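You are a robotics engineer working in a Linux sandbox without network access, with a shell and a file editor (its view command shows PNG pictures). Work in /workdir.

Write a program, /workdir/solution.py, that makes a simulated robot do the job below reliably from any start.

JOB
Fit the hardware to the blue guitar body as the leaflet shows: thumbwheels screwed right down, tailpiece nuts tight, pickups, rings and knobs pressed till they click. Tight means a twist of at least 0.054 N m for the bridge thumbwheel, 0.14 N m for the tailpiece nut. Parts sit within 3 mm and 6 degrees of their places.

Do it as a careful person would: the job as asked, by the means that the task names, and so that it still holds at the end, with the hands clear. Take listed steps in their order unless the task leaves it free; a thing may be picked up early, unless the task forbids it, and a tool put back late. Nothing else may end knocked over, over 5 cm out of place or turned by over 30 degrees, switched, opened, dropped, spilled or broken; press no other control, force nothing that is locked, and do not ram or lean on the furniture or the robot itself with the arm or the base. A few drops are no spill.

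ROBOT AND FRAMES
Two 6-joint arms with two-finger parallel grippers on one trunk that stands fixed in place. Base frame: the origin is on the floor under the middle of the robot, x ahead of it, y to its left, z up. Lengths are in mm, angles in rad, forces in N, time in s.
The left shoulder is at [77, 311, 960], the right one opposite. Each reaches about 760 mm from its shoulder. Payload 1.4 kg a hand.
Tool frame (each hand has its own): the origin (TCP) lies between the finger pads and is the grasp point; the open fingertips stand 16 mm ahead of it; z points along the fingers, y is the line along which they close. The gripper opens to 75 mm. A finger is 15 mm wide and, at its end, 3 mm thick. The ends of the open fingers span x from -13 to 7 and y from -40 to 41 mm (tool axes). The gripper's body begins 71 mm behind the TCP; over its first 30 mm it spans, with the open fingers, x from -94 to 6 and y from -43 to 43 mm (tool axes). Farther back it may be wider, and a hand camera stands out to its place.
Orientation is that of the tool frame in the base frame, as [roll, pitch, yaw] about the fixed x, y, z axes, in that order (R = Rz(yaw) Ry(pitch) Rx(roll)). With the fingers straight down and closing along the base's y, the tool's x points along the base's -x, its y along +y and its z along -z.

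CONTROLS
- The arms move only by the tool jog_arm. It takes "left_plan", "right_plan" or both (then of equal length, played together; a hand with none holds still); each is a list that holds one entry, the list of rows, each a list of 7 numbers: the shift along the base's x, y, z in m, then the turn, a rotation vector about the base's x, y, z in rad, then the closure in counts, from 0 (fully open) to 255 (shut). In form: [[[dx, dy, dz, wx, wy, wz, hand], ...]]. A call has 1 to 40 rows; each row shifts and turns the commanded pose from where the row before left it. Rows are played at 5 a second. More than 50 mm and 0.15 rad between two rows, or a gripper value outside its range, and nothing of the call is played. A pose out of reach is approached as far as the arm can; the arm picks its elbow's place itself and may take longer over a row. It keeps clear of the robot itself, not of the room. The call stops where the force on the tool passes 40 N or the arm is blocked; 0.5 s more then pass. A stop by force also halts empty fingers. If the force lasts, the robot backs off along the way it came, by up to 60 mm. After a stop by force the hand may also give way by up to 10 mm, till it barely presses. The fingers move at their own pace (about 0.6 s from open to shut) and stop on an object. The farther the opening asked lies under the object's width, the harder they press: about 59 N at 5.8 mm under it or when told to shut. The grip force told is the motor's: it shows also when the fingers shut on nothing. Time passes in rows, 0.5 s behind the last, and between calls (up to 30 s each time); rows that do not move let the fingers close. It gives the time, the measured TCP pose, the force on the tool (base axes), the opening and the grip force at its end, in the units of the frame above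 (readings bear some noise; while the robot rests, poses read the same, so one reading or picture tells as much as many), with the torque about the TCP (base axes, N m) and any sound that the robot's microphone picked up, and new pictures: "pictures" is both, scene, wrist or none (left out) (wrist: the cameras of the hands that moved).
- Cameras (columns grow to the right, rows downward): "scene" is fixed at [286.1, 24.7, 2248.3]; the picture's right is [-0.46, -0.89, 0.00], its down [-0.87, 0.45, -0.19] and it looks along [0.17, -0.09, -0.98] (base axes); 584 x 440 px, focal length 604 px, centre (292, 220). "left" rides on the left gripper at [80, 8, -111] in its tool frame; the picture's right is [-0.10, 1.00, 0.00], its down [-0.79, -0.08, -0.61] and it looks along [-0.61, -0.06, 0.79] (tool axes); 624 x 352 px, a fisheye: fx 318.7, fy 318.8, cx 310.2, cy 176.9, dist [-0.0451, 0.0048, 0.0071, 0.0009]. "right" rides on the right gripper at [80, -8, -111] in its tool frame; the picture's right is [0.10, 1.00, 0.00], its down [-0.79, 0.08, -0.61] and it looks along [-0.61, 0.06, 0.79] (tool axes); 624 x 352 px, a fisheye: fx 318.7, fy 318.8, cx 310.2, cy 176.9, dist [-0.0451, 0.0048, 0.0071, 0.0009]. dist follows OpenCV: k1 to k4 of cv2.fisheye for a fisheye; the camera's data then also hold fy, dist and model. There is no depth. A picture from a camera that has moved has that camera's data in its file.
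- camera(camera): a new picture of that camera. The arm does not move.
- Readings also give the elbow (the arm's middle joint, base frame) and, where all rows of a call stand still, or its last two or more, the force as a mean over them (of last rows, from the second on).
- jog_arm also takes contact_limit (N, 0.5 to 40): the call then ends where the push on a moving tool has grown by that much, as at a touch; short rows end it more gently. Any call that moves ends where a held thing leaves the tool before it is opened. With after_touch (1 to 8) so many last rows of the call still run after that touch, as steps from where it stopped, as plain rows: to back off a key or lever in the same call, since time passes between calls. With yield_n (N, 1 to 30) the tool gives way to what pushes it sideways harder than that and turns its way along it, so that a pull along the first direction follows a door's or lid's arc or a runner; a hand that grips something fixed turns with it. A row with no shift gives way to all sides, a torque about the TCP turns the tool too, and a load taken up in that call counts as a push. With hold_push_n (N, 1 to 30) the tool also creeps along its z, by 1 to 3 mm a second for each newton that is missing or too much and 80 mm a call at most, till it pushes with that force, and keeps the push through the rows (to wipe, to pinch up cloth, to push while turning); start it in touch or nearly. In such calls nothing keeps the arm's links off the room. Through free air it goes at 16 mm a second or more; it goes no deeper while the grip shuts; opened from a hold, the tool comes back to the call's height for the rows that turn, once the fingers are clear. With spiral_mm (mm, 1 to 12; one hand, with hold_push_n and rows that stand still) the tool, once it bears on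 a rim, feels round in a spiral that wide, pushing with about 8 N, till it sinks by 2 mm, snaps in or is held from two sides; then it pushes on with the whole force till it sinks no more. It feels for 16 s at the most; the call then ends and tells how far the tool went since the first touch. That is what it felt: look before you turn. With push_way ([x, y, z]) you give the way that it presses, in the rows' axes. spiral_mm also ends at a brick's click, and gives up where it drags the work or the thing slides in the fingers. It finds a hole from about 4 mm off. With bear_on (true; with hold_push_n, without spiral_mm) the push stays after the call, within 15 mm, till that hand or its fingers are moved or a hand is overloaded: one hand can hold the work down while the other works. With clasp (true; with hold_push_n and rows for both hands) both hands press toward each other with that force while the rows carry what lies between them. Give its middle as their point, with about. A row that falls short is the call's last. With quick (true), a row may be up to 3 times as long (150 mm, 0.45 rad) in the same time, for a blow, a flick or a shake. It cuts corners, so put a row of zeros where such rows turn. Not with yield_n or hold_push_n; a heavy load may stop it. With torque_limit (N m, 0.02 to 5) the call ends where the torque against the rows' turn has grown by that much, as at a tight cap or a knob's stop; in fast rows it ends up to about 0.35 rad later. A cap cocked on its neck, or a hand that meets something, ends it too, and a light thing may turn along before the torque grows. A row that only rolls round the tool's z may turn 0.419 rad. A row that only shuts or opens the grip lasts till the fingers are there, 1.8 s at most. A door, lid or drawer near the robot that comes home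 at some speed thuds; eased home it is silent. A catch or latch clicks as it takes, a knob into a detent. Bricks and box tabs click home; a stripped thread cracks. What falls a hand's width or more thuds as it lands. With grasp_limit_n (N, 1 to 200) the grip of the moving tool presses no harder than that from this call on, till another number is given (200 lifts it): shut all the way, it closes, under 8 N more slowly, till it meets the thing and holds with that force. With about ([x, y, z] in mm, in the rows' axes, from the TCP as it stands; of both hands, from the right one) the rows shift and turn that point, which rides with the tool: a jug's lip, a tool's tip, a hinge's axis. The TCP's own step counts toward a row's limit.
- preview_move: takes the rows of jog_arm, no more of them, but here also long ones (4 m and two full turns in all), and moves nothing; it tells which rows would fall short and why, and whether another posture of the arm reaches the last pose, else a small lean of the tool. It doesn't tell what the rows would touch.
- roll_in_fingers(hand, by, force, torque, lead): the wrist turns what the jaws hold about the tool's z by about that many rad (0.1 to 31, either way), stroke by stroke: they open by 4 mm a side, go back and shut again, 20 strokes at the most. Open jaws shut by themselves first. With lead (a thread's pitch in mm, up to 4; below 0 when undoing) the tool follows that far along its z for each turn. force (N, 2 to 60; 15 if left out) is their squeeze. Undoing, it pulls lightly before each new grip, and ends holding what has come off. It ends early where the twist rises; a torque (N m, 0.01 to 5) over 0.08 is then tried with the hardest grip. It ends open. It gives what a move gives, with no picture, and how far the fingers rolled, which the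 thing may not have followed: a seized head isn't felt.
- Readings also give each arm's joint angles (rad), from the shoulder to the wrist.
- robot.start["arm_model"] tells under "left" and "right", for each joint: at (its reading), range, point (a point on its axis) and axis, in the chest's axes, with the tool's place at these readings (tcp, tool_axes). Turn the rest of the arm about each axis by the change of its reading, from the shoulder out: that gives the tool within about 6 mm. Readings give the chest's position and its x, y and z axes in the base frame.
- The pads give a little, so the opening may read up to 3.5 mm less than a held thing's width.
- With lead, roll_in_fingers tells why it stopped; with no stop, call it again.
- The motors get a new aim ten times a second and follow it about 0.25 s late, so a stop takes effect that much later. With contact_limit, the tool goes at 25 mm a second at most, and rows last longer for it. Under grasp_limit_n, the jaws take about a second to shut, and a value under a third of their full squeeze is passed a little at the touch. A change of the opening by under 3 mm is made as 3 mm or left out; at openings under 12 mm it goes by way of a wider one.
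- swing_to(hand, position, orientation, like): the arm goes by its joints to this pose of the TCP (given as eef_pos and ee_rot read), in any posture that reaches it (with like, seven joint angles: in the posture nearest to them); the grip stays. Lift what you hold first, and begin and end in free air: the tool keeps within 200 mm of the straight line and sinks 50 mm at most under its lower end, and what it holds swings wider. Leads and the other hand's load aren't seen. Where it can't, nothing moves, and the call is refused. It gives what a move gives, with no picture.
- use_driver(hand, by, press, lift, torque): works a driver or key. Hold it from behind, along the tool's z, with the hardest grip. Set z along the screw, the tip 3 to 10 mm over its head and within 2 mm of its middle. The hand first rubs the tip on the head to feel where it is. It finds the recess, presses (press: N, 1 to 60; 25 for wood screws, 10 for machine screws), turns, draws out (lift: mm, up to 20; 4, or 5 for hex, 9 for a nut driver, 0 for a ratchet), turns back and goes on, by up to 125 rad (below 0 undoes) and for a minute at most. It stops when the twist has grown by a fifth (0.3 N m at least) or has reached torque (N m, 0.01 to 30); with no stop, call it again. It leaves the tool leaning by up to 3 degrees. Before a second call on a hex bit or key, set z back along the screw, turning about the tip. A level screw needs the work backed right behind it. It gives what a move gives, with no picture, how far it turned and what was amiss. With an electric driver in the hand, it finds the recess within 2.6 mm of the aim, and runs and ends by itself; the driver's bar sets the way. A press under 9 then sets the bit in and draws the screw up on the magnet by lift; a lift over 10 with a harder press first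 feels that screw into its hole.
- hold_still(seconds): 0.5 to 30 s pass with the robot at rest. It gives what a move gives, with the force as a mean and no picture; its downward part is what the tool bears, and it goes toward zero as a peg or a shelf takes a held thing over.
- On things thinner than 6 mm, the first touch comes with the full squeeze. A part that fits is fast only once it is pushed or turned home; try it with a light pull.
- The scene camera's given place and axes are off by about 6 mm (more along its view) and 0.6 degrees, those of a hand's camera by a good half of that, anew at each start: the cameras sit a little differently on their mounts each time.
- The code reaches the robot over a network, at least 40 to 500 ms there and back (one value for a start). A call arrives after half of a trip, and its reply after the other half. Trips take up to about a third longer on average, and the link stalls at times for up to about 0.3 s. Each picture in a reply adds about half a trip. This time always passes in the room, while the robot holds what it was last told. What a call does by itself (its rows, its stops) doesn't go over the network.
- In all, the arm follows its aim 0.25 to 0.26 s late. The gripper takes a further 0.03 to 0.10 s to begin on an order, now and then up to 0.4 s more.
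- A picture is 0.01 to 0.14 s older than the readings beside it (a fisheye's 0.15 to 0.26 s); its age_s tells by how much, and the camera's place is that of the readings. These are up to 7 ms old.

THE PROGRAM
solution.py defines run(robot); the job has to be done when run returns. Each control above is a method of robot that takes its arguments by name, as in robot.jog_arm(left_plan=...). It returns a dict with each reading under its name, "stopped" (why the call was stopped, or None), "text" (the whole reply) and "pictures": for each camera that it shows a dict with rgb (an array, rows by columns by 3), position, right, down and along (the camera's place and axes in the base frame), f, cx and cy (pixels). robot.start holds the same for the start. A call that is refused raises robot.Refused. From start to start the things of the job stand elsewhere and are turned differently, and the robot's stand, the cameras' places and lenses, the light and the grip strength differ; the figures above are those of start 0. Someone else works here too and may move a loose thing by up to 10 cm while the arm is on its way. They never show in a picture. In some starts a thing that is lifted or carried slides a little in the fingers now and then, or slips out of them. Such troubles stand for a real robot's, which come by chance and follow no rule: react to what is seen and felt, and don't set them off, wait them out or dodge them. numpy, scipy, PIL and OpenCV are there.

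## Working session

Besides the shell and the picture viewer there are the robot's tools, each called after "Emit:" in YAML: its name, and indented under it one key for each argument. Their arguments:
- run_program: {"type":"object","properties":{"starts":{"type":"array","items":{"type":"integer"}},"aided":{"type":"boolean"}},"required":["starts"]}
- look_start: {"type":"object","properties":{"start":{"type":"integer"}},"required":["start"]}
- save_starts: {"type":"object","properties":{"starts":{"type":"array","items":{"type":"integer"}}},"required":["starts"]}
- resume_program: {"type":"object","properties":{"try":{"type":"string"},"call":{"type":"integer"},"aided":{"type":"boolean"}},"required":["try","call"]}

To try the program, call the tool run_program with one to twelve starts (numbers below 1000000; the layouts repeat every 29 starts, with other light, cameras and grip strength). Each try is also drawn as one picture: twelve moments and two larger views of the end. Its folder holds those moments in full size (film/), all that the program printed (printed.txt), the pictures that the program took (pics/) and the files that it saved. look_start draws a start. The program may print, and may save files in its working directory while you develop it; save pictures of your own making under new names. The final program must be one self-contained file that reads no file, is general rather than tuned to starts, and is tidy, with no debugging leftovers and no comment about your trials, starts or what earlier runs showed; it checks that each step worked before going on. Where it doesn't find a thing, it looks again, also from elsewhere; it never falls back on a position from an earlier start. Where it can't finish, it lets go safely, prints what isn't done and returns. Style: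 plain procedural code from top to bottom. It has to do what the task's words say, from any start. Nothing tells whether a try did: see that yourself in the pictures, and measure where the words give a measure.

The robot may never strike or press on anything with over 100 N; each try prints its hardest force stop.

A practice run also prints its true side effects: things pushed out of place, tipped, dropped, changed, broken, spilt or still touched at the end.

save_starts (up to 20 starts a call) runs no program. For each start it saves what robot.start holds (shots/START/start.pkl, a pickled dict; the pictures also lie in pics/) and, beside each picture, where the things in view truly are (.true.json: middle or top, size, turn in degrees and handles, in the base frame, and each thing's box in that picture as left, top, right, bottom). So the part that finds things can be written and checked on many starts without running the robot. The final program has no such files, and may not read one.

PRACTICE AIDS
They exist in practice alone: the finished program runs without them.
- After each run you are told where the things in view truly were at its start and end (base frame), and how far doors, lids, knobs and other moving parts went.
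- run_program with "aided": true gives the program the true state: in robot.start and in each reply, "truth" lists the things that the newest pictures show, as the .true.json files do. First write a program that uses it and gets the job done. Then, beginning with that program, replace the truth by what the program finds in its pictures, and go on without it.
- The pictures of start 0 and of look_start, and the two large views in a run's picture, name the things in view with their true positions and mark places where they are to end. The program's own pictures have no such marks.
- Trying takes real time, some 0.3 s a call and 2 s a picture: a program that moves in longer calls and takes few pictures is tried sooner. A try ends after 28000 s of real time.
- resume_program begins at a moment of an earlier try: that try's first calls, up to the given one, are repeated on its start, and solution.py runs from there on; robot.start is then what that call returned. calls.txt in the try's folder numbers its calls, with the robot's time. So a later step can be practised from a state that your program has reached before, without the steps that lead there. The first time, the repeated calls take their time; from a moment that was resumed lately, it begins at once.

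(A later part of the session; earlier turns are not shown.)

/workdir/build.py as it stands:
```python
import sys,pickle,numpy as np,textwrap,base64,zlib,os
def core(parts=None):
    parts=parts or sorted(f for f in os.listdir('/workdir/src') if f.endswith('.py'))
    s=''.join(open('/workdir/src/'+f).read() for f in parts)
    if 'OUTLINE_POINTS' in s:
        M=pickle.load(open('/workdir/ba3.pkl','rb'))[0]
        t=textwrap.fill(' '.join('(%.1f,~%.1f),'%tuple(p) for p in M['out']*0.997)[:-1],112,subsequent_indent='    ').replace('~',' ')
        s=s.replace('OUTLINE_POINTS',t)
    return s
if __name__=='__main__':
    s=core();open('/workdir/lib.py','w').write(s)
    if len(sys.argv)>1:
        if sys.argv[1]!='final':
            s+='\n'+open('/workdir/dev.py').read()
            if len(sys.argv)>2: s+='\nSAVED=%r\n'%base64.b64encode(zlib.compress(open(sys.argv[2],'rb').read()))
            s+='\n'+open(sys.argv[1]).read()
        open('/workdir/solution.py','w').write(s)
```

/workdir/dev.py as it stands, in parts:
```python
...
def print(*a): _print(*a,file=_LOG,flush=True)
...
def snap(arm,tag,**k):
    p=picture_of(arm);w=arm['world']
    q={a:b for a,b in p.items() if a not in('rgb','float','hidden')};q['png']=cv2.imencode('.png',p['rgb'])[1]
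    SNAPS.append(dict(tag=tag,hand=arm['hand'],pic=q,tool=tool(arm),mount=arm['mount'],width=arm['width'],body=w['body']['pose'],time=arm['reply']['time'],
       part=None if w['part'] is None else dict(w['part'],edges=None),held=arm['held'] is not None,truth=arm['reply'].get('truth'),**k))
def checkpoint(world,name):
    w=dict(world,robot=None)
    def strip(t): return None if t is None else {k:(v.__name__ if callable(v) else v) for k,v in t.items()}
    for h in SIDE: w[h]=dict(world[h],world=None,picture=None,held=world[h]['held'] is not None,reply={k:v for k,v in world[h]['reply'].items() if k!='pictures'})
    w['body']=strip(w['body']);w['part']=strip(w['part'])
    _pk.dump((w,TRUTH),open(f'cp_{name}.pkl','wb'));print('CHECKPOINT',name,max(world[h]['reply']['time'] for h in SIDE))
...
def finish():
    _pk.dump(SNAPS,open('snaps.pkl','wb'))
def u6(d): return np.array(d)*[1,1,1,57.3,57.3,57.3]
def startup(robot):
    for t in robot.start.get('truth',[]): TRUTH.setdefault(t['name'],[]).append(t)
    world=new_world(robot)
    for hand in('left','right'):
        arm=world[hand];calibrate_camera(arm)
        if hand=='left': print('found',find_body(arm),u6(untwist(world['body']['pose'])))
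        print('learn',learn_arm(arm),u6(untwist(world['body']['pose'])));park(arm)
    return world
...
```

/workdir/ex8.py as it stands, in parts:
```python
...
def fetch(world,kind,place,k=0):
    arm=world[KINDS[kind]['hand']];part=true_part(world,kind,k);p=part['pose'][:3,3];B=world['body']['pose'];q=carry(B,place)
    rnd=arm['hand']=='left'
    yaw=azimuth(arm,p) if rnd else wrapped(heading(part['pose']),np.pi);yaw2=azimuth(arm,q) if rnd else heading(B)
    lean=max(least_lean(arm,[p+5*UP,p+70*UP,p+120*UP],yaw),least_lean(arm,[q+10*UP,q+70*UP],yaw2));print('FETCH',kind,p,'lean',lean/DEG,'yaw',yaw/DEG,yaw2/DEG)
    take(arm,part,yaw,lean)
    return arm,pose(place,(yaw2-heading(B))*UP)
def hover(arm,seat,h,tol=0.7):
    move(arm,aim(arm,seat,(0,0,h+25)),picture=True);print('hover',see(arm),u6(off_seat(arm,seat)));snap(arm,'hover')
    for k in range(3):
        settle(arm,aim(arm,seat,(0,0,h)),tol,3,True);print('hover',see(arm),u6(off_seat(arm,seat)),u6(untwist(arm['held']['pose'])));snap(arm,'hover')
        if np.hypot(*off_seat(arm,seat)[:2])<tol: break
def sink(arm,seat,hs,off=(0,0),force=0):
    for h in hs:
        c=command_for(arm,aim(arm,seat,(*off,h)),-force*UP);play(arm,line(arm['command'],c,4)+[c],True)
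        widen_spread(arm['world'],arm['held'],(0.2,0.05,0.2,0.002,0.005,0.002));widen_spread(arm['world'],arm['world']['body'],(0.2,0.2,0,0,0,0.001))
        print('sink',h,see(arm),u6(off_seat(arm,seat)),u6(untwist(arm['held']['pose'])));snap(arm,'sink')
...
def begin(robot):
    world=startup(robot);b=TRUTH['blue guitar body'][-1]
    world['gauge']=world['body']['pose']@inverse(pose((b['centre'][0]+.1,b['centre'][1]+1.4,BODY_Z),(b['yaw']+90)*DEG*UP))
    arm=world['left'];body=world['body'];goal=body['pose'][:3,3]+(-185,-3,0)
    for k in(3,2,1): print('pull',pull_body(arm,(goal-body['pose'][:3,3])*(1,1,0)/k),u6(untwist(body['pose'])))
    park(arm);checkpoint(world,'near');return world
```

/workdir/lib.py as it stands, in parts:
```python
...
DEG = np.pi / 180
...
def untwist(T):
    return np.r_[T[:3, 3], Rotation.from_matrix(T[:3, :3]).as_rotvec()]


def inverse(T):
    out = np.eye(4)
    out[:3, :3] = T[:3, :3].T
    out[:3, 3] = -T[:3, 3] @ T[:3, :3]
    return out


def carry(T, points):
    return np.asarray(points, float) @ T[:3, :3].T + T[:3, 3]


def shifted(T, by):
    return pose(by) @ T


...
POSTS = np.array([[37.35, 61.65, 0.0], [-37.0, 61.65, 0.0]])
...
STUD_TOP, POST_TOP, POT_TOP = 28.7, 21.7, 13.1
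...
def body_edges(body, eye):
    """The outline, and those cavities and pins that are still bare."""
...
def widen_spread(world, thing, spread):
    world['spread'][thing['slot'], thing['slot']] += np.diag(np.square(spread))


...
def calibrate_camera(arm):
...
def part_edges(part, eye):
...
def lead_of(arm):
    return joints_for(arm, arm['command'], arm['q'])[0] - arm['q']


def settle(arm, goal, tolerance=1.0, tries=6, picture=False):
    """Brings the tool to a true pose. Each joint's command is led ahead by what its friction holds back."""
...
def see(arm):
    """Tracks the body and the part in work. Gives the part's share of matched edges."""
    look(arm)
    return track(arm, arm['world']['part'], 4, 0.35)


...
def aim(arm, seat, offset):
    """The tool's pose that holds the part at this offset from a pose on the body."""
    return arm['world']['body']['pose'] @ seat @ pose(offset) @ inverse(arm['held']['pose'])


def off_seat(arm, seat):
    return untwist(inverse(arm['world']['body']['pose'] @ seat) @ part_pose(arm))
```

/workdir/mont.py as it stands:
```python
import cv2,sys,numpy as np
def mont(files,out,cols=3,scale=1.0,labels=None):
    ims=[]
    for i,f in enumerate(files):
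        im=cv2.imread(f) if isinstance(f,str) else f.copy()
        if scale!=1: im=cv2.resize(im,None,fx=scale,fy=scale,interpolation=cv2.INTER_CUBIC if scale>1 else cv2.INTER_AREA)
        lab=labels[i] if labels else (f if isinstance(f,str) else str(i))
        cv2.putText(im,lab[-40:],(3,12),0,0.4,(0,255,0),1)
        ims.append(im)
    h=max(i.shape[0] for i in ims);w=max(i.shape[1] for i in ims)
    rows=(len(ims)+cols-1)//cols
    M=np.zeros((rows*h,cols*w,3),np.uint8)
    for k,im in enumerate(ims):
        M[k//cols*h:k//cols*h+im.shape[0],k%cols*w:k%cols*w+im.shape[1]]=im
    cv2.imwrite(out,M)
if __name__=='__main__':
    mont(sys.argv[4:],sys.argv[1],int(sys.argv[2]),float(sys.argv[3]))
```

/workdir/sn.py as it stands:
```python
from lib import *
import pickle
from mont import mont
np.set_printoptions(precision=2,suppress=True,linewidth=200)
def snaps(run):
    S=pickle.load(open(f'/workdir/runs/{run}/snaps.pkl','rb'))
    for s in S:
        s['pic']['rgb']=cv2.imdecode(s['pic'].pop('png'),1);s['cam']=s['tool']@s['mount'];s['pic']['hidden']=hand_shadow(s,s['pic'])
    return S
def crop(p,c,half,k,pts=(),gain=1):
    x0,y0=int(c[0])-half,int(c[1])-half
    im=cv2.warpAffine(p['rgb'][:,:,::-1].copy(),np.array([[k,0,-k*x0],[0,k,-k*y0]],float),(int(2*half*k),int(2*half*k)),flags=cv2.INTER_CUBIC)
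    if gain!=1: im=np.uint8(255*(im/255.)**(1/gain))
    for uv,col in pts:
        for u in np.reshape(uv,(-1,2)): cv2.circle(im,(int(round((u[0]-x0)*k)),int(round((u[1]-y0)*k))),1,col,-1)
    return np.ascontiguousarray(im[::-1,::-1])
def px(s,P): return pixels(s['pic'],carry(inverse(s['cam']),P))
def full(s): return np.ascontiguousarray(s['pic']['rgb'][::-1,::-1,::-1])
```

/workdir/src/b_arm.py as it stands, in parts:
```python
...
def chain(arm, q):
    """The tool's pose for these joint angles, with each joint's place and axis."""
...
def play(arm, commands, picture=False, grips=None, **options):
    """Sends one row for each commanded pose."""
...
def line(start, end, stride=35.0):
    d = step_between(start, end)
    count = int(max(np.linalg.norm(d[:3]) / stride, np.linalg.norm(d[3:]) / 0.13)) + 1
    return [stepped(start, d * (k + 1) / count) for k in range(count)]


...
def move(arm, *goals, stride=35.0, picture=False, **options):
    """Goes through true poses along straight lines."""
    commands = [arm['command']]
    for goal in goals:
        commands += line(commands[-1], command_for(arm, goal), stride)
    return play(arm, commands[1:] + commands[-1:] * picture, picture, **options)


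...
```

Emit:
run_program:
  starts: [0,9]
  aided: true

```text
start 0: the program ran to its end; ended at 164 s after 106 calls; force stops 0; side effects: build wheel is still touched; build tail is still touched; picture: runs/015_start0/film.png
truly, at the start (base frame, mm): saddle bridge middle [436.0, -425.0, 753.0], turned -91.0 degrees; stop tailpiece middle [437.0, -345.0, 753.0], turned -91.0 degrees; silver neck pickup middle [652.0, -429.0, 760.0], turned -91.0 degrees; pickup ring middle [547.0, -427.0, 750.0], turned -91.0 degrees; black bridge pickup middle [653.0, -349.0, 760.0], turned -91.0 degrees; pickup ring middle [548.0, -347.0, 750.0], turned -91.0 degrees; bridge thumbwheel middle [633.0, 326.0, 756.0], turned -90.0 degrees; tailpiece nut middle [586.0, 344.0, 753.0], turned 125.0 degrees; gold volume knob middle [434.0, 404.0, 748.0], turned 175.0 degrees; black tone knob middle [383.0, 349.0, 754.0], turned 126.0 degrees; bridge thumbwheel middle [633.0, 250.0, 756.0], turned -90.0 degrees; tailpiece nut middle [589.0, 249.0, 753.0], turned -126.0 degrees; gold volume knob middle [465.0, 242.0, 754.0], turned 107.0 degrees; black tone knob middle [425.0, 229.0, 754.0], turned -90.0 degrees; hand microphone middle [234.0, 419.0, 774.0], turned 94.0 degrees; cassette winder crank middle [240.0, 634.0, 792.0], turned to -0.0 degrees (shut 0.0, open 360.0)
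truly, at the end (base frame, mm): saddle bridge middle [436.0, -425.0, 753.0], turned -91.0 degrees; stop tailpiece middle [330.0, -389.0, 938.0], turned -90.0 degrees; silver neck pickup middle [652.0, -429.0, 760.0], turned -91.0 degrees; pickup ring middle [547.0, -427.0, 750.0], turned -91.0 degrees; black bridge pickup middle [653.0, -349.0, 760.0], turned -91.0 degrees; pickup ring middle [548.0, -347.0, 750.0], turned -91.0 degrees; bridge thumbwheel middle [435.0, -21.0, 810.0], turned -134.0 degrees; tailpiece nut middle [586.0, 344.0, 753.0], turned 125.0 degrees; gold volume knob middle [434.0, 404.0, 748.0], turned 175.0 degrees; black tone knob middle [383.0, 349.0, 754.0], turned 126.0 degrees; bridge thumbwheel middle [633.0, 250.0, 756.0], turned -90.0 degrees; tailpiece nut middle [589.0, 249.0, 753.0], turned -126.0 degrees; gold volume knob middle [465.0, 242.0, 754.0], turned 107.0 degrees; black tone knob middle [425.0, 229.0, 754.0], turned -90.0 degrees; blue guitar body middle [495.0, -56.0, 777.0], turned -60.0 degrees; pickup tray middle [539.0, -387.0, 746.0], turned -91.0 degrees
truly, parts that move: cassette winder crank turns from 0 (shut) to 360 (open) degrees: -0 at the start, -0 to -0 on the way, -0 at the end

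start 9: the program ran to its end; ended at 165 s after 119 calls; force stops 0; side effects: build wheel is still touched; picture: runs/015_start9/film.png
truly, at the start (base frame, mm): saddle bridge middle [369.0, -382.0, 753.0], turned -90.0 degrees; stop tailpiece middle [370.0, -302.0, 753.0], turned -90.0 degrees; silver neck pickup middle [585.0, -383.0, 760.0], turned -90.0 degrees; pickup ring middle [480.0, -382.0, 750.0], turned -90.0 degrees; black bridge pickup middle [586.0, -303.0, 760.0], turned -90.0 degrees; pickup ring middle [481.0, -302.0, 750.0], turned -90.0 degrees; bridge thumbwheel middle [583.0, 376.0, 756.0], turned -90.0 degrees; tailpiece nut middle [535.0, 465.0, 747.0], turned 55.0 degrees; gold volume knob middle [464.0, 459.0, 748.0], turned 132.0 degrees; black tone knob middle [409.0, 458.0, 748.0], turned -81.0 degrees; bridge thumbwheel middle [583.0, 300.0, 756.0], turned -90.0 degrees; tailpiece nut middle [547.0, 303.0, 753.0], turned 170.0 degrees; gold volume knob middle [443.0, 300.0, 754.0], turned -90.0 degrees; black tone knob middle [349.0, 299.0, 754.0], turned -148.0 degrees; hand microphone middle [184.0, 469.0, 774.0], turned 94.0 degrees; cassette winder crank middle [190.0, 684.0, 792.0], turned to -0.0 degrees (shut 0.0, open 360.0)
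truly, at the end (base frame, mm): saddle bridge middle [369.0, -382.0, 753.0], turned -90.0 degrees; stop tailpiece middle [384.0, 102.0, 796.0], turned -61.0 degrees; silver neck pickup middle [585.0, -383.0, 760.0], turned -90.0 degrees; pickup ring middle [480.0, -382.0, 750.0], turned -90.0 degrees; black bridge pickup middle [586.0, -303.0, 760.0], turned -90.0 degrees; pickup ring middle [481.0, -302.0, 750.0], turned -90.0 degrees; bridge thumbwheel middle [376.0, 49.0, 810.0], turned -143.0 degrees; black tone knob middle [409.0, 458.0, 748.0], turned -81.0 degrees; bridge thumbwheel middle [583.0, 303.0, 756.0], turned -89.0 degrees; tailpiece nut middle [547.0, 305.0, 753.0], turned 170.0 degrees; black tone knob middle [349.0, 300.0, 754.0], turned -147.0 degrees; blue guitar body middle [438.0, 6.0, 777.0], turned -61.0 degrees; pickup tray middle [473.0, -342.0, 746.0], turned -90.0 degrees; knob tray middle [478.0, 341.0, 749.0], turned -89.0 degrees; amplifier chassis middle [483.0, 160.0, 438.0], turned 90.0 degrees
truly, parts that move: cassette winder crank turns from 0 (shut) to 360 (open) degrees: -0 at the start, -0 to -0 on the way, -0 at the end
```

```bash
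cd /workdir; sed -n '/CHECKPOINT near/,$p' runs/015_start0/log.txt | cut -c1-170; echo; grep -vE '^   (\.| )' runs/015_start9/log.txt | cut -c1-200
```

```text
CHECKPOINT near 95.1
FETCH tailpiece [ 441.26 -346.76  746.  ] lean 16.0 yaw -1.0000000000000013 29.18937027912405
   . 60 97.2 r [ 435.88 -348.58  822.37] lead [ 0.26  0.27  0.09 -0.87  0.31  0.3 ] F [-1.5, -0.3, -0.4] [0.03, 0.02, 0.03] w 34.9 0.1
take see 0.9569991217772611 [ 440.98 -347.47  746.28   -0.     -0.09   -1.77]
   . 61 98.4 r [ 439.61 -345.91  788.9 ] lead [ 0.1   0.09  0.27 -0.21  0.51  0.22] F [-0.6, -0.5, 0.5] [0.02, 0.0, -0.02] w 34.9 0.1
take see 0.8008196674780446 [ 441.07 -347.48  746.29   -0.     -0.12   -1.73]
   . 62 100.0 r [ 437.14 -345.76  764.61] lead [-0.12 -0.02  0.42 -0.67  0.37  0.04] F [-4.1, 0.7, 0.3] [0.0, 0.03, 0.03] w 34.9 0.1
      settle [ 1.17 -1.64  1.03 -0.33 -0.5  -0.09]
   . 63 101.1 r [ 438.16 -346.42  765.3 ] lead [-0.   -0.48  0.58 -0.65  0.36  0.07] F [4.2, -0.6, -2.4] [-0.02, 0.05, -0.01] w 34.9 0.0
      settle [ 0.15 -0.97  0.34 -0.23 -0.33 -0.3 ]
take see 0.7394583341813434 [ 441.07 -347.5   746.28   -0.01   -0.16   -1.67]
   . 64 103.3 r [ 439.58 -346.63  765.33] lead [-0.12 -0.54  0.57 -0.33  0.24 -0.05] F [1.57, 0.13, -0.04] [0.05, 0.09, 0.0] w 18.4 28.8
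grip 18.4 [   3.79   -0.87   18.72    0.14 -164.21   -0.19]
in hand 0.7024887556502346 [   3.47    0.02   18.85   -0.08 -164.39    0.  ]
   . 65 104.7 r [ 435.58 -346.13  783.78] lead [-0.04 -0.66 -0.58  0.43 -0.06 -0.07] F [0.9, -0.8, -2.2] [0.02, -0.04, -0.02] w 18.4 28.6
   . 66 106.2 r [ 433.63 -346.36  863.35] lead [ 0.07 -0.69 -0.5   0.47  0.13  0.12] F [-1.5, -1.0, -1.7] [-0.01, -0.05, 0.0] w 18.4 29.0
lifted 0.6308256648716674 [   2.99    0.05   18.92   -0.09 -164.08   -0.01]
   . 67 109.3 r [444.9   35.96 859.27] lead [ 0.18 -0.   -0.38  0.24  0.37  0.14] F [-4.3, -3.2, -1.2] [0.02, 0.01, -0.02] w 18.4 28.6
hover 0.7623585520685774 [ 0.09 -3.42 54.8   0.06  0.33 -0.12]
   . 68 111.0 r [444.83  36.   835.32] lead [ 0.27 -0.    0.35 -0.32  0.26  0.42] F [1.1, 0.1, 1.1] [0.06, 0.08, -0.01] w 18.4 29.0
      settle [-1.31  2.08  0.92  0.05 -0.22 -0.01]
   . 69 112.1 r [444.79  35.76 835.77] lead [ 0.26 -0.75  0.96 -0.96  0.2   0.41] F [-2.6, -2.3, -0.7] [0.01, 0.01, 0.02] w 18.4 29.5
      settle [-1.27  2.32  0.48  0.25 -0.37  0.02]
   . 70 113.2 r [444.85  35.81 835.77] lead [ 0.27 -0.78  1.04 -1.03  0.15  0.42] F [-2.2, -2.2, -0.9] [0.04, -0.02, -0.02] w 18.4 28.7
      settle [-1.33  2.27  0.48  0.25 -0.37  0.02]
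hover 0.7987599024697767 [ 0.18 -2.76 31.86 -0.    0.47 -0.04] [   2.92    0.11   19.14   -0.08 -164.14   -0.  ]
   . 71 114.4 r [444.87  36.66 836.58] lead [ 0.23 -0.89  1.43 -1.19  0.31  0.35] F [-1.1, -1.7, -2.3] [0.04, 0.02, 0.06] w 18.4 29.1
      settle [-1.7   1.38 -0.27  0.14 -0.32  0.03]
   . 72 115.5 r [444.4   36.53 834.64] lead [ 0.18 -0.7   0.67 -0.48  0.18  0.31] F [2.0, 1.7, -0.1] [0.02, 0.03, 0.02] w 18.4 28.8
      settle [-1.23  1.52  1.67  0.17 -0.25  0.04]
   . 73 116.7 r [444.35  36.48 834.54] lead [ 0.17 -0.66  0.58 -0.41  0.11  0.31] F [2.2, 2.0, -0.4] [-0.03, 0.03, 0.02] w 18.4 28.1
      settle [-1.18  1.56  1.77  0.16 -0.24  0.04]
hover 0.7785028472059077 [ 0.67 -2.06 31.08 -0.01  0.16 -0.05] [   2.92    0.11   19.15   -0.07 -164.18   -0.01]
   . 74 117.9 r [444.72  36.64 834.71] lead [ 0.2  -0.63  0.54 -0.2   0.17  0.34] F [2.8, 1.5, -0.1] [-0.01, 0.04, 0.04] w 18.4 29.0
      settle [-1.64  1.44  1.62  0.09 -0.14  0.05]
   . 75 119.0 r [444.66  36.59 834.71] lead [ 0.19 -0.6   0.49 -0.18  0.16  0.33] F [2.09, 1.57, 0.11] [-0.04, 0.03, 0.01] w 18.4 28.8
      settle [-1.58  1.49  1.62  0.09 -0.14  0.05]
   . 76 120.2 r [443.6   35.68 835.65] lead [ 0.2  -0.38  0.31 -0.49  0.09  0.27] F [1.3, 0.5, -1.2] [0.0, 0.01, 0.02] w 18.4 29.1
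      settle [-0.52  2.39  0.68  0.22 -0.29  0.1 ]
hover 0.7773932457953212 [-0.48 -2.19 31.6  -0.01  0.28 -0.09] [   2.92    0.11   19.15   -0.07 -164.2    -0.  ]
CHECKPOINT tail 120.2
   . 77 121.5 r [444.13  36.32 834.33] lead [ 0.12  0.04  0.76 -0.93  0.05  0.12] F [2.1, 1.6, 1.8] [-0.04, 0.09, 0.01] w 18.4 28.9
sink 26.7 0.7984436422154887 [-0.29 -2.2  30.92  0.01  0.03 -0.11] [   2.92    0.11   19.11   -0.07 -164.36    0.  ]
   . 78 122.9 r [443.84  36.03 833.62] lead [ 0.12  0.75  0.75 -1.4   0.04  0.11] F [-0.6, -1.1, 3.1] [0.07, -0.03, 0.0] w 18.4 28.7
sink 20.7 0.7716716562684756 [-0.24 -2.2  30.74  0.04 -0.09 -0.14] [   2.87    0.11   19.13   -0.05 -164.34    0.02]
   . 79 124.3 r [444.13  36.24 834.24] lead [ 0.18  1.4   1.02 -1.97  0.07  0.15] F [3.4, 2.8, 5.3] [-0.01, 0.0, -0.01] w 18.4 28.4
sink 14.7 0.7843443800909864 [-0.28 -2.19 30.84  0.12 -0.23 -0.14] [   2.88    0.12   19.15   -0.   -164.26    0.07]
   . 80 125.5 r [444.36  37.39 877.66] lead [-0.01 -0.55  0.61 -0.15  0.15 -0.02] F [4.9, 5.8, -0.1] [-0.06, 0.01, 0.02] w 18.4 28.9
   . 81 129.0 r [ 331.7  -390.04  949.69] lead [ 0.06 -0.2   0.23  0.07 -0.01 -0.01] F [1.4, -0.2, 0.2] [-0.05, 0.02, -0.03] w 18.4 29.0
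FETCH thumbwheel [645.53 321.77 753.  ] lean 32.0 yaw 2.1292056729007616 -40.404483075123785
   . 82 131.9 l [639.1  324.16 821.2 ] lead [ 0.2  -0.13  0.11 -0.29  0.36  0.37] F [-4.5, 0.1, -0.2] [0.03, 0.0, -0.03] w 36.4 0.1
take see 0.7329947923368779 [644.32 322.43 752.99   0.01   0.     0.  ]
   . 83 133.4 l [641.71 322.64 788.1 ] lead [ 0.17 -0.28  0.97 -0.41  0.44  0.35] F [5.9, -1.0, -0.6] [-0.04, 0.09, 0.02] w 36.4 0.0
take see 0.8242353478460391 [644.16 322.46 753.01   0.    -0.    -0.  ]
   . 84 134.7 l [640.29 322.98 765.77] lead [ 0.1  -0.39  1.21 -0.67  0.29  0.31] F [0.2, -0.7, -0.5] [-0.02, 0.07, -0.04] w 36.4 0.1
      settle [-1.42 -0.71  1.23  0.07 -0.13  0.13]
   . 85 135.9 l [640.49 323.4  765.86] lead [-0.02 -0.97  1.29 -0.75  0.1   0.21] F [2.8, 0.1, -0.2] [-0.02, 0.04, 0.02] w 36.4 0.0
      settle [-1.63 -1.13  1.15 -0.03 -0.1  -0.03]
   . 86 137.0 l [639.   323.06 763.41] lead [ 0.05 -0.83  0.54 -0.11  0.11  0.13] F [-1.1, 0.3, -0.3] [0.03, 0.0, -0.02] w 36.4 0.0
      settle [-0.13 -0.79  3.6   0.07 -0.18  0.02]
   . 87 138.1 l [638.25 322.68 763.44] lead [-0.   -0.71  0.33  0.16  0.23  0.09] F [6.4, 0.0, -1.9] [-0.04, 0.05, -0.03] w 36.4 0.1
      settle [ 0.61 -0.41  3.57  0.09 -0.27  0.02]
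   . 88 139.3 l [638.63 322.69 763.61] lead [ 0.13 -0.76  0.34  0.18  0.16  0.06] F [-6.0, -0.7, 0.5] [0.01, -0.04, 0.04] w 36.4 0.1
      settle [ 0.23 -0.42  3.4   0.08 -0.18  0.02]
   . 89 140.5 l [638.3  322.68 763.47] lead [ 0.07 -0.71  0.31  0.2   0.18  0.12] F [-0.4, -0.5, -1.0] [0.01, -0.02, -0.01] w 36.4 0.1
      settle [ 0.57 -0.41  3.54  0.09 -0.26  0.02]
take see 0.8089134295743822 [644.11 322.45 753.01   0.     0.01   0.  ]
   . 90 142.7 l [638.93 322.69 765.06] lead [ 0.08 -0.71  0.77 -0.27  0.13  0.13] F [-1.0, -0.03, 0.21] [0.01, -0.01, -0.02] w 19.8 29.1
grip 19.8 [   1.93   -0.41   12.96    2.75 -148.28   -0.69]
in hand 0.7088090230804284 [   2.37   -0.     13.01   -0.   -148.26   -0.  ]
   . 91 144.1 l [636.21 322.58 780.02] lead [ 0.09 -0.78 -0.56  0.66  0.03  0.04] F [-5.6, -0.8, -0.8] [0.03, -0.08, 0.03] w 19.8 29.4
   . 92 145.5 l [635.14 322.48 859.05] lead [-0.13 -0.7  -0.91  0.97 -0.14 -0.1 ] F [-0.9, 0.4, -1.6] [0.0, -0.04, -0.02] w 19.8 28.9
lifted 0.7016718111434362 [   2.36   -0.     13.1    -0.   -148.16   -0.01]
   . 93 148.9 l [432.53 -15.46 845.  ] lead [-0.08  0.24 -0.89  0.44  0.22 -0.07] F [-1.1, 1.3, -0.2] [-0.03, -0.01, -0.03] w 19.8 28.8
hover 0.6812000846153689 [-3.16 -0.12 47.75 -0.27  0.18 -0.02]
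   . 94 150.5 l [433.81 -16.34 819.82] lead [ 0.03  0.17 -0.31  0.27  0.4  -0.08] F [0.2, -0.2, 0.2] [0.03, 0.03, -0.02] w 19.8 29.5
      settle [ 0.82 -1.35  2.61  0.08 -0.26 -0.01]
   . 95 151.6 l [435.33 -17.21 822.33] lead [-0.13 -0.32 -0.08  0.09 -0.21 -0.13] F [0.5, 1.2, -0.5] [0.02, 0.04, -0.04] w 19.8 29.1
      settle [-0.69 -0.48  0.1  -0.2   0.13 -0.23]
   . 96 152.7 l [434.9  -17.95 822.26] lead [-0.07 -0.35  0.35 -0.26 -0.15 -0.25] F [0.0, 0.8, 0.1] [0.05, -0.01, -0.02] w 19.8 28.6
      settle [-0.27  0.26  0.17 -0.01 -0.02 -0.08]
hover 0.7665774223384536 [-0.08  0.91 25.36  0.01 -0.14  0.24] [   2.44    0.03   12.98   -0.   -148.46   -0.  ]
   . 97 153.9 l [434.88 -16.92 821.65] lead [ 0.08  0.16 -0.57  0.61 -0.03 -0.27] F [-1.8, 0.5, 0.2] [0.06, -0.01, 0.02] w 19.8 28.8
      settle [-0.15 -0.94  0.74  0.07  0.05 -0.22]
   . 98 155.1 l [435.03 -17.   821.26] lead [ 0.06  0.15 -0.6   0.72 -0.07 -0.2 ] F [-1.1, 0.2, -0.6] [0.08, 0.04, 0.0] w 19.8 29.5
      settle [-0.29 -0.87  1.13  0.07  0.09 -0.19]
   . 99 156.2 l [435.03 -16.99 821.11] lead [ 0.01 -0.04 -0.65  0.79 -0.2  -0.13] F [-1.5, 0.7, 0.3] [-0.02, -0.02, -0.01] w 19.8 29.1
      settle [-0.3  -0.88  1.28  0.08  0.11 -0.18]
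hover 0.7482356485893861 [-0.25  0.96 24.73  0.06 -0.29  0.16] [   2.46    0.03   12.92    0.   -148.6     0.01]
   . 100 157.4 l [435.98 -17.66 820.1 ] lead [-0.07 -0.16 -0.15  0.52 -0.23 -0.03] F [-0.6, 1.4, -0.2] [0.0, -0.02, 0.0] w 19.8 28.7
      settle [-1.21 -0.2   2.27 -0.02  0.07 -0.16]
   . 101 158.5 l [435.17 -17.08 819.74] lead [-0.04 -0.65  0.16  0.27 -0.11 -0.02] F [1.1, 0.8, 0.0] [0.0, 0.0, -0.01] w 19.8 28.7
      settle [-0.4  -0.78  2.63 -0.17 -0.14 -0.14]
   . 102 159.6 l [435.06 -16.87 819.58] lead [-0.06 -0.51 -0.15  0.56 -0.14 -0.04] F [1.6, -0.1, 0.4] [0.02, 0.02, -0.03] w 19.8 29.2
      settle [-0.29 -0.99  2.79 -0.1  -0.03 -0.16]
hover 0.6692420324226345 [-0.49  0.98 23.    0.08 -0.06  0.15] [   2.48    0.04   12.87    0.   -148.75    0.02]
CHECKPOINT wheel 159.6
   . 103 161.0 l [435.89 -18.08 819.87] lead [-0.1   0.3  -0.12  0.23 -0.09 -0.04] F [1.2, -1.1, -0.3] [0.04, 0.02, -0.06] w 19.8 28.8
sink 20.7 0.7410137309312222 [ 1.01  0.9  23.24  0.09 -0.62  0.13] [   2.51    0.05   12.8     0.   -148.95    0.02]
   . 104 162.2 l [436.12 -18.02 819.64] lead [ 0.08  0.8  -0.06 -0.13 -0.05  0.04] F [-0.9, 2.0, 3.4] [0.04, 0.05, -0.02] w 19.8 28.6
sink 16.7 0.7578864044343859 [ 1.22  0.95 23.2   0.09 -0.81  0.13] [   2.52    0.06   12.75    0.01 -149.11    0.02]
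   . 105 163.6 l [436.91 -18.95 819.65] lead [ 0.08  1.42 -0.1  -0.23  0.03  0.04] F [-1.1, 0.7, 4.6] [0.06, 0.08, 0.01] w 19.8 29.0
sink 11.7 0.8112407131705951 [ 2.11  0.88 23.17  0.08 -1.28  0.13] [   2.56    0.07   12.73    0.01 -149.28    0.04]
CHECKPOINT wheel2 163.6

found True [600.83 -12.48 785.29   0.     0.    -2.07]
   >> 18.9 None ['left hand out of reach, approached as far as the arm can: row 6 (row 6: the arm would meet the other arm; short by 6.0 mm and 0.0 rad)']
learn True [584.57 -14.07 785.27  -0.02   0.     0.25]
learn True [595.03  -1.64 785.19  -0.02   0.     0.76]
pull 0.9137846247002748 [552.23  -5.28 785.21  -0.01  -0.01   8.08]
pull 0.8801541522326872 [497.22  -2.83 785.21  -0.     0.    18.32]
pull 0.8945925313506412 [425.06  -3.09 785.21   0.     0.    29.9 ]
CHECKPOINT near 97.2
FETCH tailpiece [ 358.95 -308.2   746.  ] lean 18.0 yaw 0.0 29.89591511889572
take see 0.9364141829264159 [ 359.47 -309.74  746.09   -0.     -0.08    0.03]
take see 0.8273700587756659 [ 359.52 -309.81  746.12   -0.     -0.16   -0.  ]
take see 0.7552631770257593 [ 359.48 -309.74  746.14   -0.01   -0.19    0.  ]
grip 18.6 [   3.56    0.08   17.69   -0.03 -162.08   -0.24]
in hand 0.6870002570571746 [   2.24    0.05   17.54    0.15 -162.5    -0.06]
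lifted 0.7281724427357225 [   2.22    0.04   17.64    0.21 -162.75   -0.09]
hover 0.8089431339696826 [-2.83 -1.75 57.76  0.06  0.62 -0.13]
hover 0.7614543656936621 [-0.29 -1.21 29.62 -0.07  0.19  0.02] [   2.37    0.05   17.35    0.18 -162.62   -0.12]
hover 0.7877497413586597 [-0.21 -1.06 29.77 -0.03  0.21 -0.14] [   2.39    0.05   17.31    0.17 -162.62   -0.14]
hover 0.7510995292957783 [-0.17 -1.05 29.84 -0.06  0.24 -0.14] [   2.39    0.05   17.3     0.17 -162.62   -0.16]
CHECKPOINT tail 119.5
sink 26.7 0.7564047978896485 [-0.2  -1.09 24.84 -0.02  0.1  -0.15] [   2.38    0.05   17.3     0.17 -162.63   -0.19]
sink 20.7 0.7459196846788128 [-0.1  -1.07 21.06  0.02 -0.03 -0.19] [   2.38    0.05   17.28    0.18 -162.62   -0.23]
sink 14.7 0.7881754946632428 [-0.   -1.02 17.33  0.01 -0.01 -0.18] [   2.38    0.06   17.37    0.15 -162.61   -0.26]
sink 8 0.6538458261839376 [ 0.23 -1.01 10.22  0.   -0.01 -0.22] [   2.32    0.06   17.46    0.17 -162.59   -0.27]
sink 3 0.6057739242829808 [ 0.15 -1.01  5.75 -0.03 -0.08 -0.24] [   2.29    0.05   17.53    0.15 -162.7    -0.3 ]
sink -3 0.6559592301190983 [ 1.41 -0.56  5.17  0.08 -0.38 -0.28] [   2.28    0.04   17.55    0.2  -162.7    -0.31]
TRUE [('stop tailpiece', [384.0, 102.0, 796.0], [789.0, 803.0], 0)]
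FETCH thumbwheel [562.99 372.56 753.  ] lean 18.0 yaw 8.208308661378968 -41.39248967359524
take see 0 [562.99 372.56 753.     0.     0.     0.  ]
take see 0.8047901796307725 [564.9  372.67 753.07  -0.01  -0.    -0.  ]
take see 0.736700994109097 [564.81 372.62 753.08  -0.01  -0.    -0.  ]
grip 19.5 [   2.13   -5.29   15.14   11.22 -161.6    -1.59]
in hand 0.7833654346686275 [   1.48    0.01   15.01   -0.   -162.05   -0.  ]
lifted 0.7364911965208396 [   1.36    0.04   14.93   -0.   -161.84   -0.02]
hover 0.9252794555100134 [-4.67  5.82 51.1  -0.28 -0.17 -0.58]
hover 0.9526864225932988 [-4.36  5.93 24.9  -0.05 -0.28 -0.03] [   1.54   -0.02   14.56    0.01 -162.18    0.05]
hover 0.9639446354455442 [-4.61  5.88 24.62 -0.04 -0.08 -0.05] [   1.59   -0.02   14.45    0.01 -162.26    0.08]
hover 0.9628822489377811 [-4.56  5.84 24.67 -0.02 -0.1  -0.03] [   1.64   -0.03   14.37    0.02 -162.29    0.1 ]
CHECKPOINT wheel 161.9
sink 20.7 0.9461055400588961 [-4.13  5.91 22.9   0.05 -0.14 -0.18] [   1.7    -0.03   14.25    0.02 -162.48    0.12]
sink 16.7 0.9562644198975404 [-3.93  5.84 22.75  0.08 -0.43 -0.18] [   1.75   -0.04   14.13    0.02 -162.66    0.14]
sink 11.7 0.9767500039262232 [-3.87  5.83 22.74  0.1  -0.6  -0.17] [   1.81   -0.04   14.04    0.03 -162.81    0.16]
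CHECKPOINT wheel2 165.4
```

```bash
cd /workdir; sed -n '/FETCH thumb/,$p' runs/015_start9/log.txt | cut -c1-170 | head -44; cat > vw.py <<'E'
from sn import *
import sys
def overlay(s,half=60,k=3,at=None):
    pts=[];p=s['part'];B=s['body']
    body=dict(covered=[]);rows=body_edges(body,(inverse(B)@s['cam'])[:3,3]);pts.append((px(s,carry(B,rows[:,:3])),(0,255,255)))
    c=px(s,carry(s['tool'],(0,0,12)))
    if p is not None:
        T=s['tool']@p['pose'] if s['held'] else p['pose']
        pts.append((px(s,carry(T,part_edges(p,(inverse(T)@s['cam'])[:3,3])[:,:3])),(0,0,255)));c=px(s,T[:3,3])
    return crop(s['pic'],c,half,k,pts,1.2)
if __name__=='__main__':
    S=snaps(sys.argv[1]);half=int(sys.argv[2]);idx=eval('np.r_['+sys.argv[3]+']') if len(sys.argv)>3 else range(len(S))
    cols=int(sys.argv[4]) if len(sys.argv)>4 else 4
    mont([overlay(S[i],half,800/cols/half) for i in idx],'v/a.png',cols,1,['%d %s %.0f'%(i,S[i]['tag'],S[i]['time']) for i in idx]);print(len(S),[(i,s['tag']) for i,s in enumerate(S)])
E
python3 vw.py 015_start9 85 "3,4,6,11,14,15,18,19,21,23,25,27"
```

```text
FETCH thumbwheel [562.99 372.56 753.  ] lean 18.0 yaw 8.208308661378968 -41.39248967359524
   . 95 136.5 l [558.59 378.04 824.19] lead [ 0.64  0.49 -0.58  0.36  0.61  1.07] F [-3.8, -0.5, -1.2] [-0.04, -0.01, -0.02] w 36.3 0.1
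take see 0 [562.99 372.56 753.     0.     0.     0.  ]
   . 96 137.8 l [561.25 378.55 789.57] lead [ 0.68  0.06  0.62 -0.29  0.64  1.09] F [0.5, 0.2, 0.8] [-0.01, 0.0, -0.05] w 36.3 0.1
take see 0.8047901796307725 [564.9  372.67 753.07  -0.01  -0.    -0.  ]
   . 97 139.1 l [560.72 378.31 767.92] lead [ 0.67  0.32 -0.22 -0.23  0.46  0.94] F [-4.4, -0.4, 0.1] [-0.04, 0.05, 0.01] w 36.3 0.0
      settle [ 1.12 -6.08 -0.46  0.09 -0.01  0.15]
   . 98 140.1 l [560.89 378.36 768.07] lead [ 0.71  0.17 -0.01 -0.1   0.54  1.03] F [-2.9, -0.2, 1.1] [0.02, 0.02, 0.0] w 36.3 0.0
      settle [ 0.95 -6.13 -0.62  0.07  0.02  0.18]
   . 99 141.1 l [561.04 378.38 768.16] lead [ 0.68  0.17  0.09 -0.19  0.54  1.  ] F [-0.7, 0.8, 0.3] [0.04, 0.03, -0.01] w 36.3 0.0
      settle [ 0.8  -6.15 -0.71  0.07  0.04  0.18]
   . 100 142.2 l [561.04 378.38 768.16] lead [ 0.68  0.13  0.15 -0.21  0.54  1.  ] F [0.1, 1.0, 0.6] [0.0, 0.01, 0.0] w 36.3 0.1
      settle [ 0.8  -6.15 -0.71  0.07  0.04  0.18]
   . 101 143.2 l [561.04 378.38 768.16] lead [ 0.68  0.13  0.15 -0.21  0.54  1.  ] F [-1.15, 0.16, 0.18] [-0.02, -0.01, 0.01] w 36.3 0.1
      settle [ 0.8  -6.15 -0.71  0.07  0.04  0.18]
   . 102 144.2 l [561.05 378.35 768.16] lead [ 0.67  0.14  0.15 -0.21  0.53  0.99] F [-0.97, 0.19, 0.58] [-0.03, -0.02, 0.0] w 36.3 0.1
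      settle [ 0.79 -6.12 -0.71  0.07  0.04  0.18]
take see 0.736700994109097 [564.81 372.62 753.08  -0.01  -0.    -0.  ]
   . 103 145.9 l [561.44 377.53 768.13] lead [ 0.58  0.13  0.19 -0.25  0.66  1.02] F [1.79, 0.11, 0.16] [-0.03, 0.02, 0.0] w 19.5 28.3
grip 19.5 [   2.13   -5.29   15.14   11.22 -161.6    -1.59]
in hand 0.7833654346686275 [   1.48    0.01   15.01   -0.   -162.05   -0.  ]
   . 104 147.4 l [559.51 379.4  786.35] lead [ 0.36 -0.81  0.15 -0.02  0.1   0.29] F [0.3, -0.5, -1.7] [0.0, -0.08, 0.03] w 19.5 28.4
   . 105 148.8 l [560.8  382.58 869.52] lead [ 0.48 -0.5   0.87 -0.25  0.36  0.96] F [0.6, -0.3, -1.0] [0.05, -0.02, 0.02] w 19.5 29.1
lifted 0.7364911965208396 [   1.36    0.04   14.93   -0.   -161.84   -0.02]
   . 106 152.1 l [355.09  46.22 850.15] lead [ 0.98  0.96 -1.45  0.4   0.75  1.46] F [-1.4, 0.8, -0.1] [0.02, 0.03, -0.05] w 19.5 29.4
hover 0.9252794555100134 [-4.67  5.82 51.1  -0.28 -0.17 -0.58]
   . 107 153.6 l [354.97  44.42 824.22] lead [ 0.79  1.04 -1.27  0.68  0.64  1.08] F [0.2, 0.3, 1.3] [-0.01, 0.01, -0.03] w 19.5 29.1
      settle [-0.27 -6.47  0.66  0.26  0.    0.21]
   . 108 154.6 l [354.69  44.46 823.82] lead [ 0.77  1.1  -1.8   1.2   0.67  1.16] F [-0.3, 1.1, -1.3] [0.01, 0.0, -0.01] w 19.5 28.7
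      settle [ 0.01 -6.5   1.07  0.26  0.01  0.25]
   . 109 155.6 l [354.69  44.46 823.82] lead [ 0.77  1.1  -1.8   1.2   0.66  1.16] F [-0.85, 0.94, -0.16] [-0.01, 0.01, 0.0] w 19.5 29.1
      settle [ 0.01 -6.5   1.07  0.26  0.01  0.25]
hover 0.9526864225932988 [-4.36  5.93 24.9  -0.05 -0.28 -0.03] [   1.54   -0.02   14.56    0.01 -162.18    0.05]
   . 110 156.7 l [355.47  45.24 823.86] lead [ 0.88  1.   -1.65  0.96  0.6   1.15] F [-1.5, 0.5, -0.2] [-0.01, -0.03, -0.02] w 19.5 28.6
      settle [-0.69 -7.28  0.93  0.11  0.05  0.11]
   . 111 157.8 l [355.47  45.24 823.86] lead [ 0.88  1.   -1.65  0.96  0.6   1.15] F [-1.42, 1.13, -0.21] [-0.02, -0.03, 0.0] w 19.5 28.3
      settle [-0.69 -7.28  0.93  0.11  0.05  0.11]
   . 112 158.8 l [355.47  45.24 823.86] lead [ 0.88  1.   -1.65  0.96  0.6   1.15] F [-1.12, 1.35, -0.1] [0.03, -0.01, -0.03] w 19.5 28.7
      settle [-0.69 -7.28  0.93  0.11  0.05  0.11]
hover 0.9639446354455442 [-4.61  5.88 24.62 -0.04 -0.08 -0.05] [   1.59   -0.02   14.45    0.01 -162.26    0.08]
   . 113 159.9 l [355.28  45.39 823.63] lead [ 0.85  1.02 -1.73  0.99  0.55  1.08] F [-1.1, 2.2, -0.4] [-0.04, -0.01, 0.02] w 19.5 28.9
      settle [-0.43 -7.45  1.09  0.08  0.04  0.05]
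   . 114 160.9 l [355.28  45.39 823.63] lead [ 0.85  1.02 -1.73  0.99  0.56  1.08] F [-0.96, 1.4, -0.17] [-0.04, 0.02, -0.02] w 19.5 28.2
      settle [-0.43 -7.45  1.09  0.08  0.04  0.05]
28 [(0, 'approach'), (1, 'approach'), (2, 'at'), (3, 'grip'), (4, 'lifted'), (5, 'hover'), (6, 'hover'), (7, 'hover'), (8, 'hover'), (9, 'sink'), (10, 'sink'), (11, 'sink'), (12, 'sink'), (13, 'sink'), (14, 'sink'), (15, 'left'), (16, 'approach'), (17, 'approach'), (18, 'at'), (19, 'grip'), (20, 'lifted'), (21, 'hover'), (22, 'hover'), (23, 'hover'), (24, 'hover'), (25, 'sink'), (26, 'sink'), (27, 'sink')]
```

View /workdir/v/a.png

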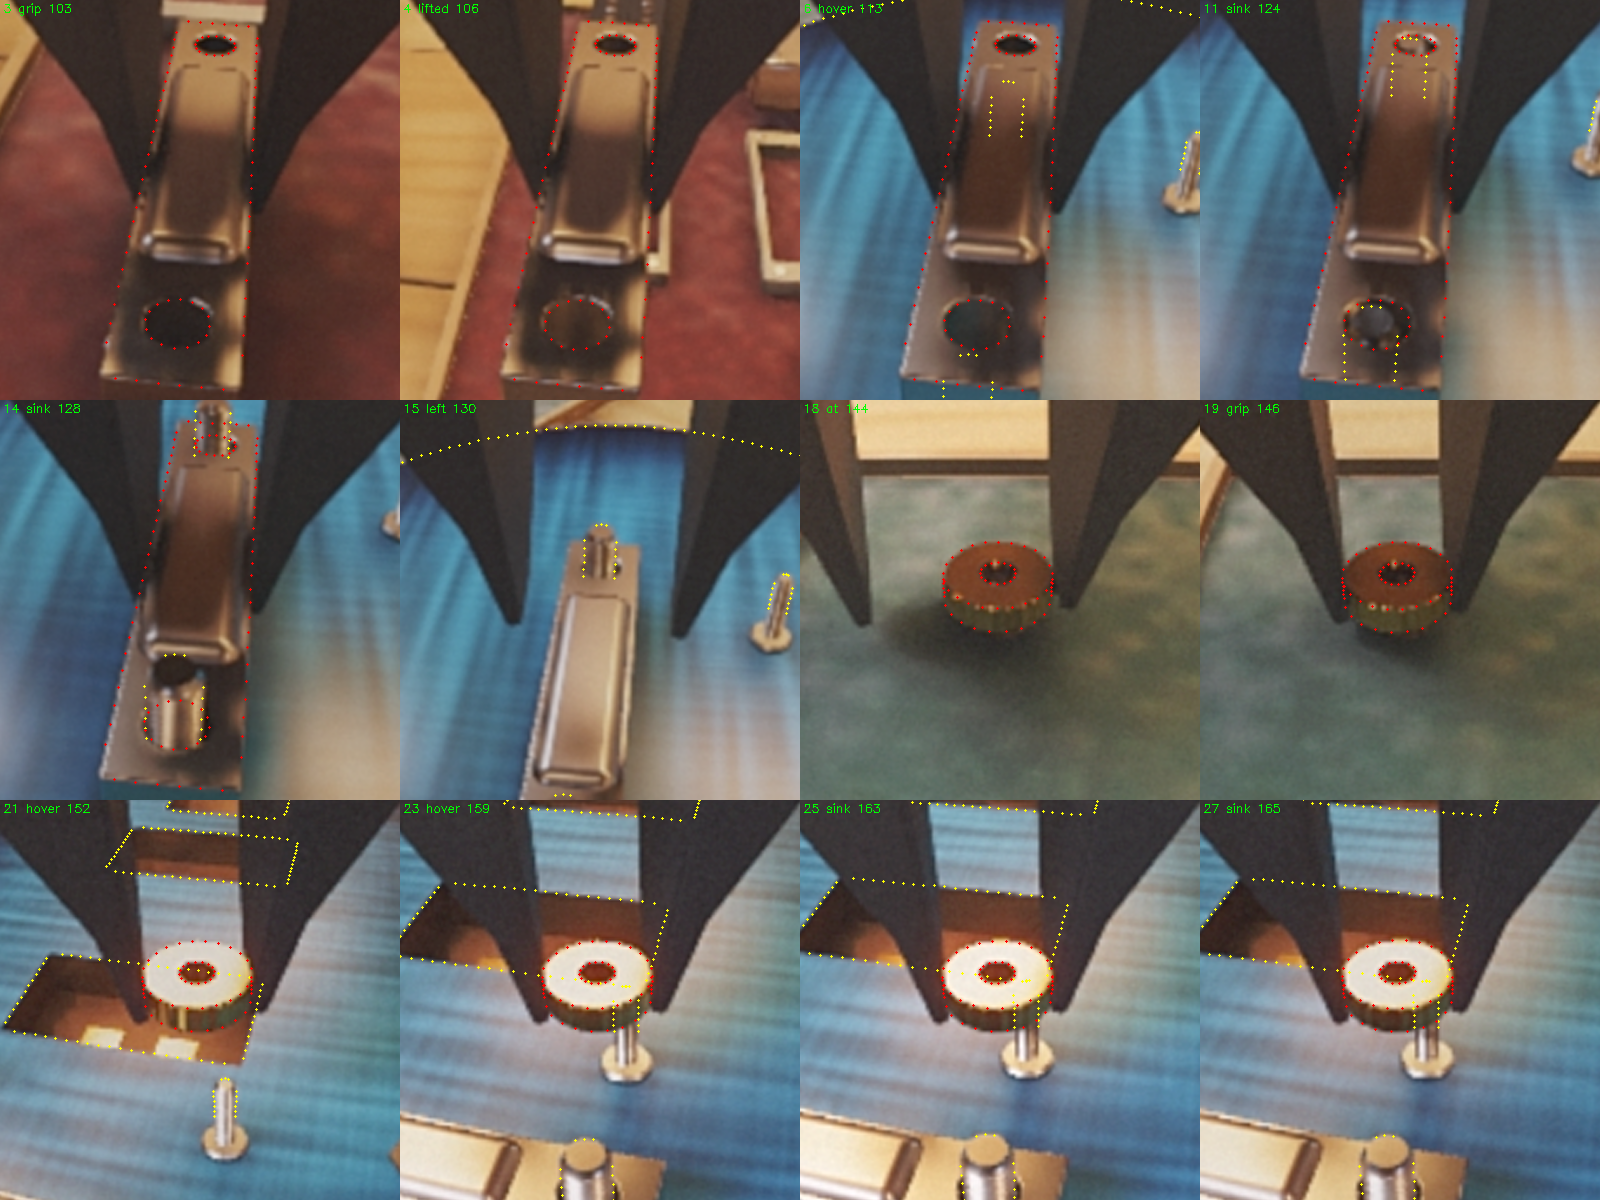

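```bash
cd /workdir; cat ex8.py > ex9.py; cat >> ex9.py <<'E'
def resync(arm):
    for k in range(4):
        r=play(arm,line(arm['command'],shifted(arm['command'],(20*(-1)**k,0,20*(-1)**k)),10),contact_limit=0.5)
        if r['stopped']: break
def probe(arm):
    q0=arm['q'].copy();L=[]
    for s in(1,-1,1,-1):
        d=s*np.array([1,1,-1,1,1,1])*DEG
        play(arm,[chain(arm,q0-2*d)[0]]*2+[chain(arm,q0+u*d)[0] for u in(-1.5,-1,-.5,0)]);L.append(lead_of(arm)/DEG)
    print('probe mean',np.mean(L,0),'half',(L[0]+L[2]-L[1]-L[3])/4)
def run(robot):
    try:
        world=begin(robot)
        arm=world['left'];probe(arm);resync(arm);probe(arm);resync(arm);probe(arm)
        arm,seat=fetch(world,'thumbwheel',POSTS[1]);hover(arm,seat,POST_TOP+7);checkpoint(world,'wheel')
        for off in((0,0),(-2,0),(0,2),(-3,-2)):
            settle(arm,aim(arm,seat,(*off,POST_TOP+6)),0.7,3,True);print('start',off,see(arm),u6(off_seat(arm,seat)))
            sink(arm,seat,[POST_TOP-1],off)
            play(arm,[arm['command']]*5,True,hold_push_n=6,spiral_mm=5,push_way=[0,0,-1]);snap(arm,'spiral')
            widen_spread(world,arm['held'],(0.5,0.05,0.5,0.002,0.02,0.002));widen_spread(world,world['body'],(0.5,0.5,0,0,0,0.003))
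            print('spiral',see(arm),u6(off_seat(arm,seat)),u6(untwist(arm['held']['pose'])))
            resync(arm);move(arm,aim(arm,seat,(0,0,POST_TOP+15)),picture=True);print('up',see(arm),u6(off_seat(arm,seat)));snap(arm,'up')
    except Exception: _tb.print_exc();print(_tb.format_exc())
    finish()
E
python3 - <<'E'
s=open('/workdir/dev.py').read()
s=s.replace("""    for hand in('left','right'):
        arm=world[hand];calibrate_camera(arm)""","""    for hand in('left','right'):
        arm=world[hand];calibrate_camera(arm)""")
open('/workdir/dev.py','w').write(s)
E
python3 build.py ex9.py
```

```text
(no output)
```

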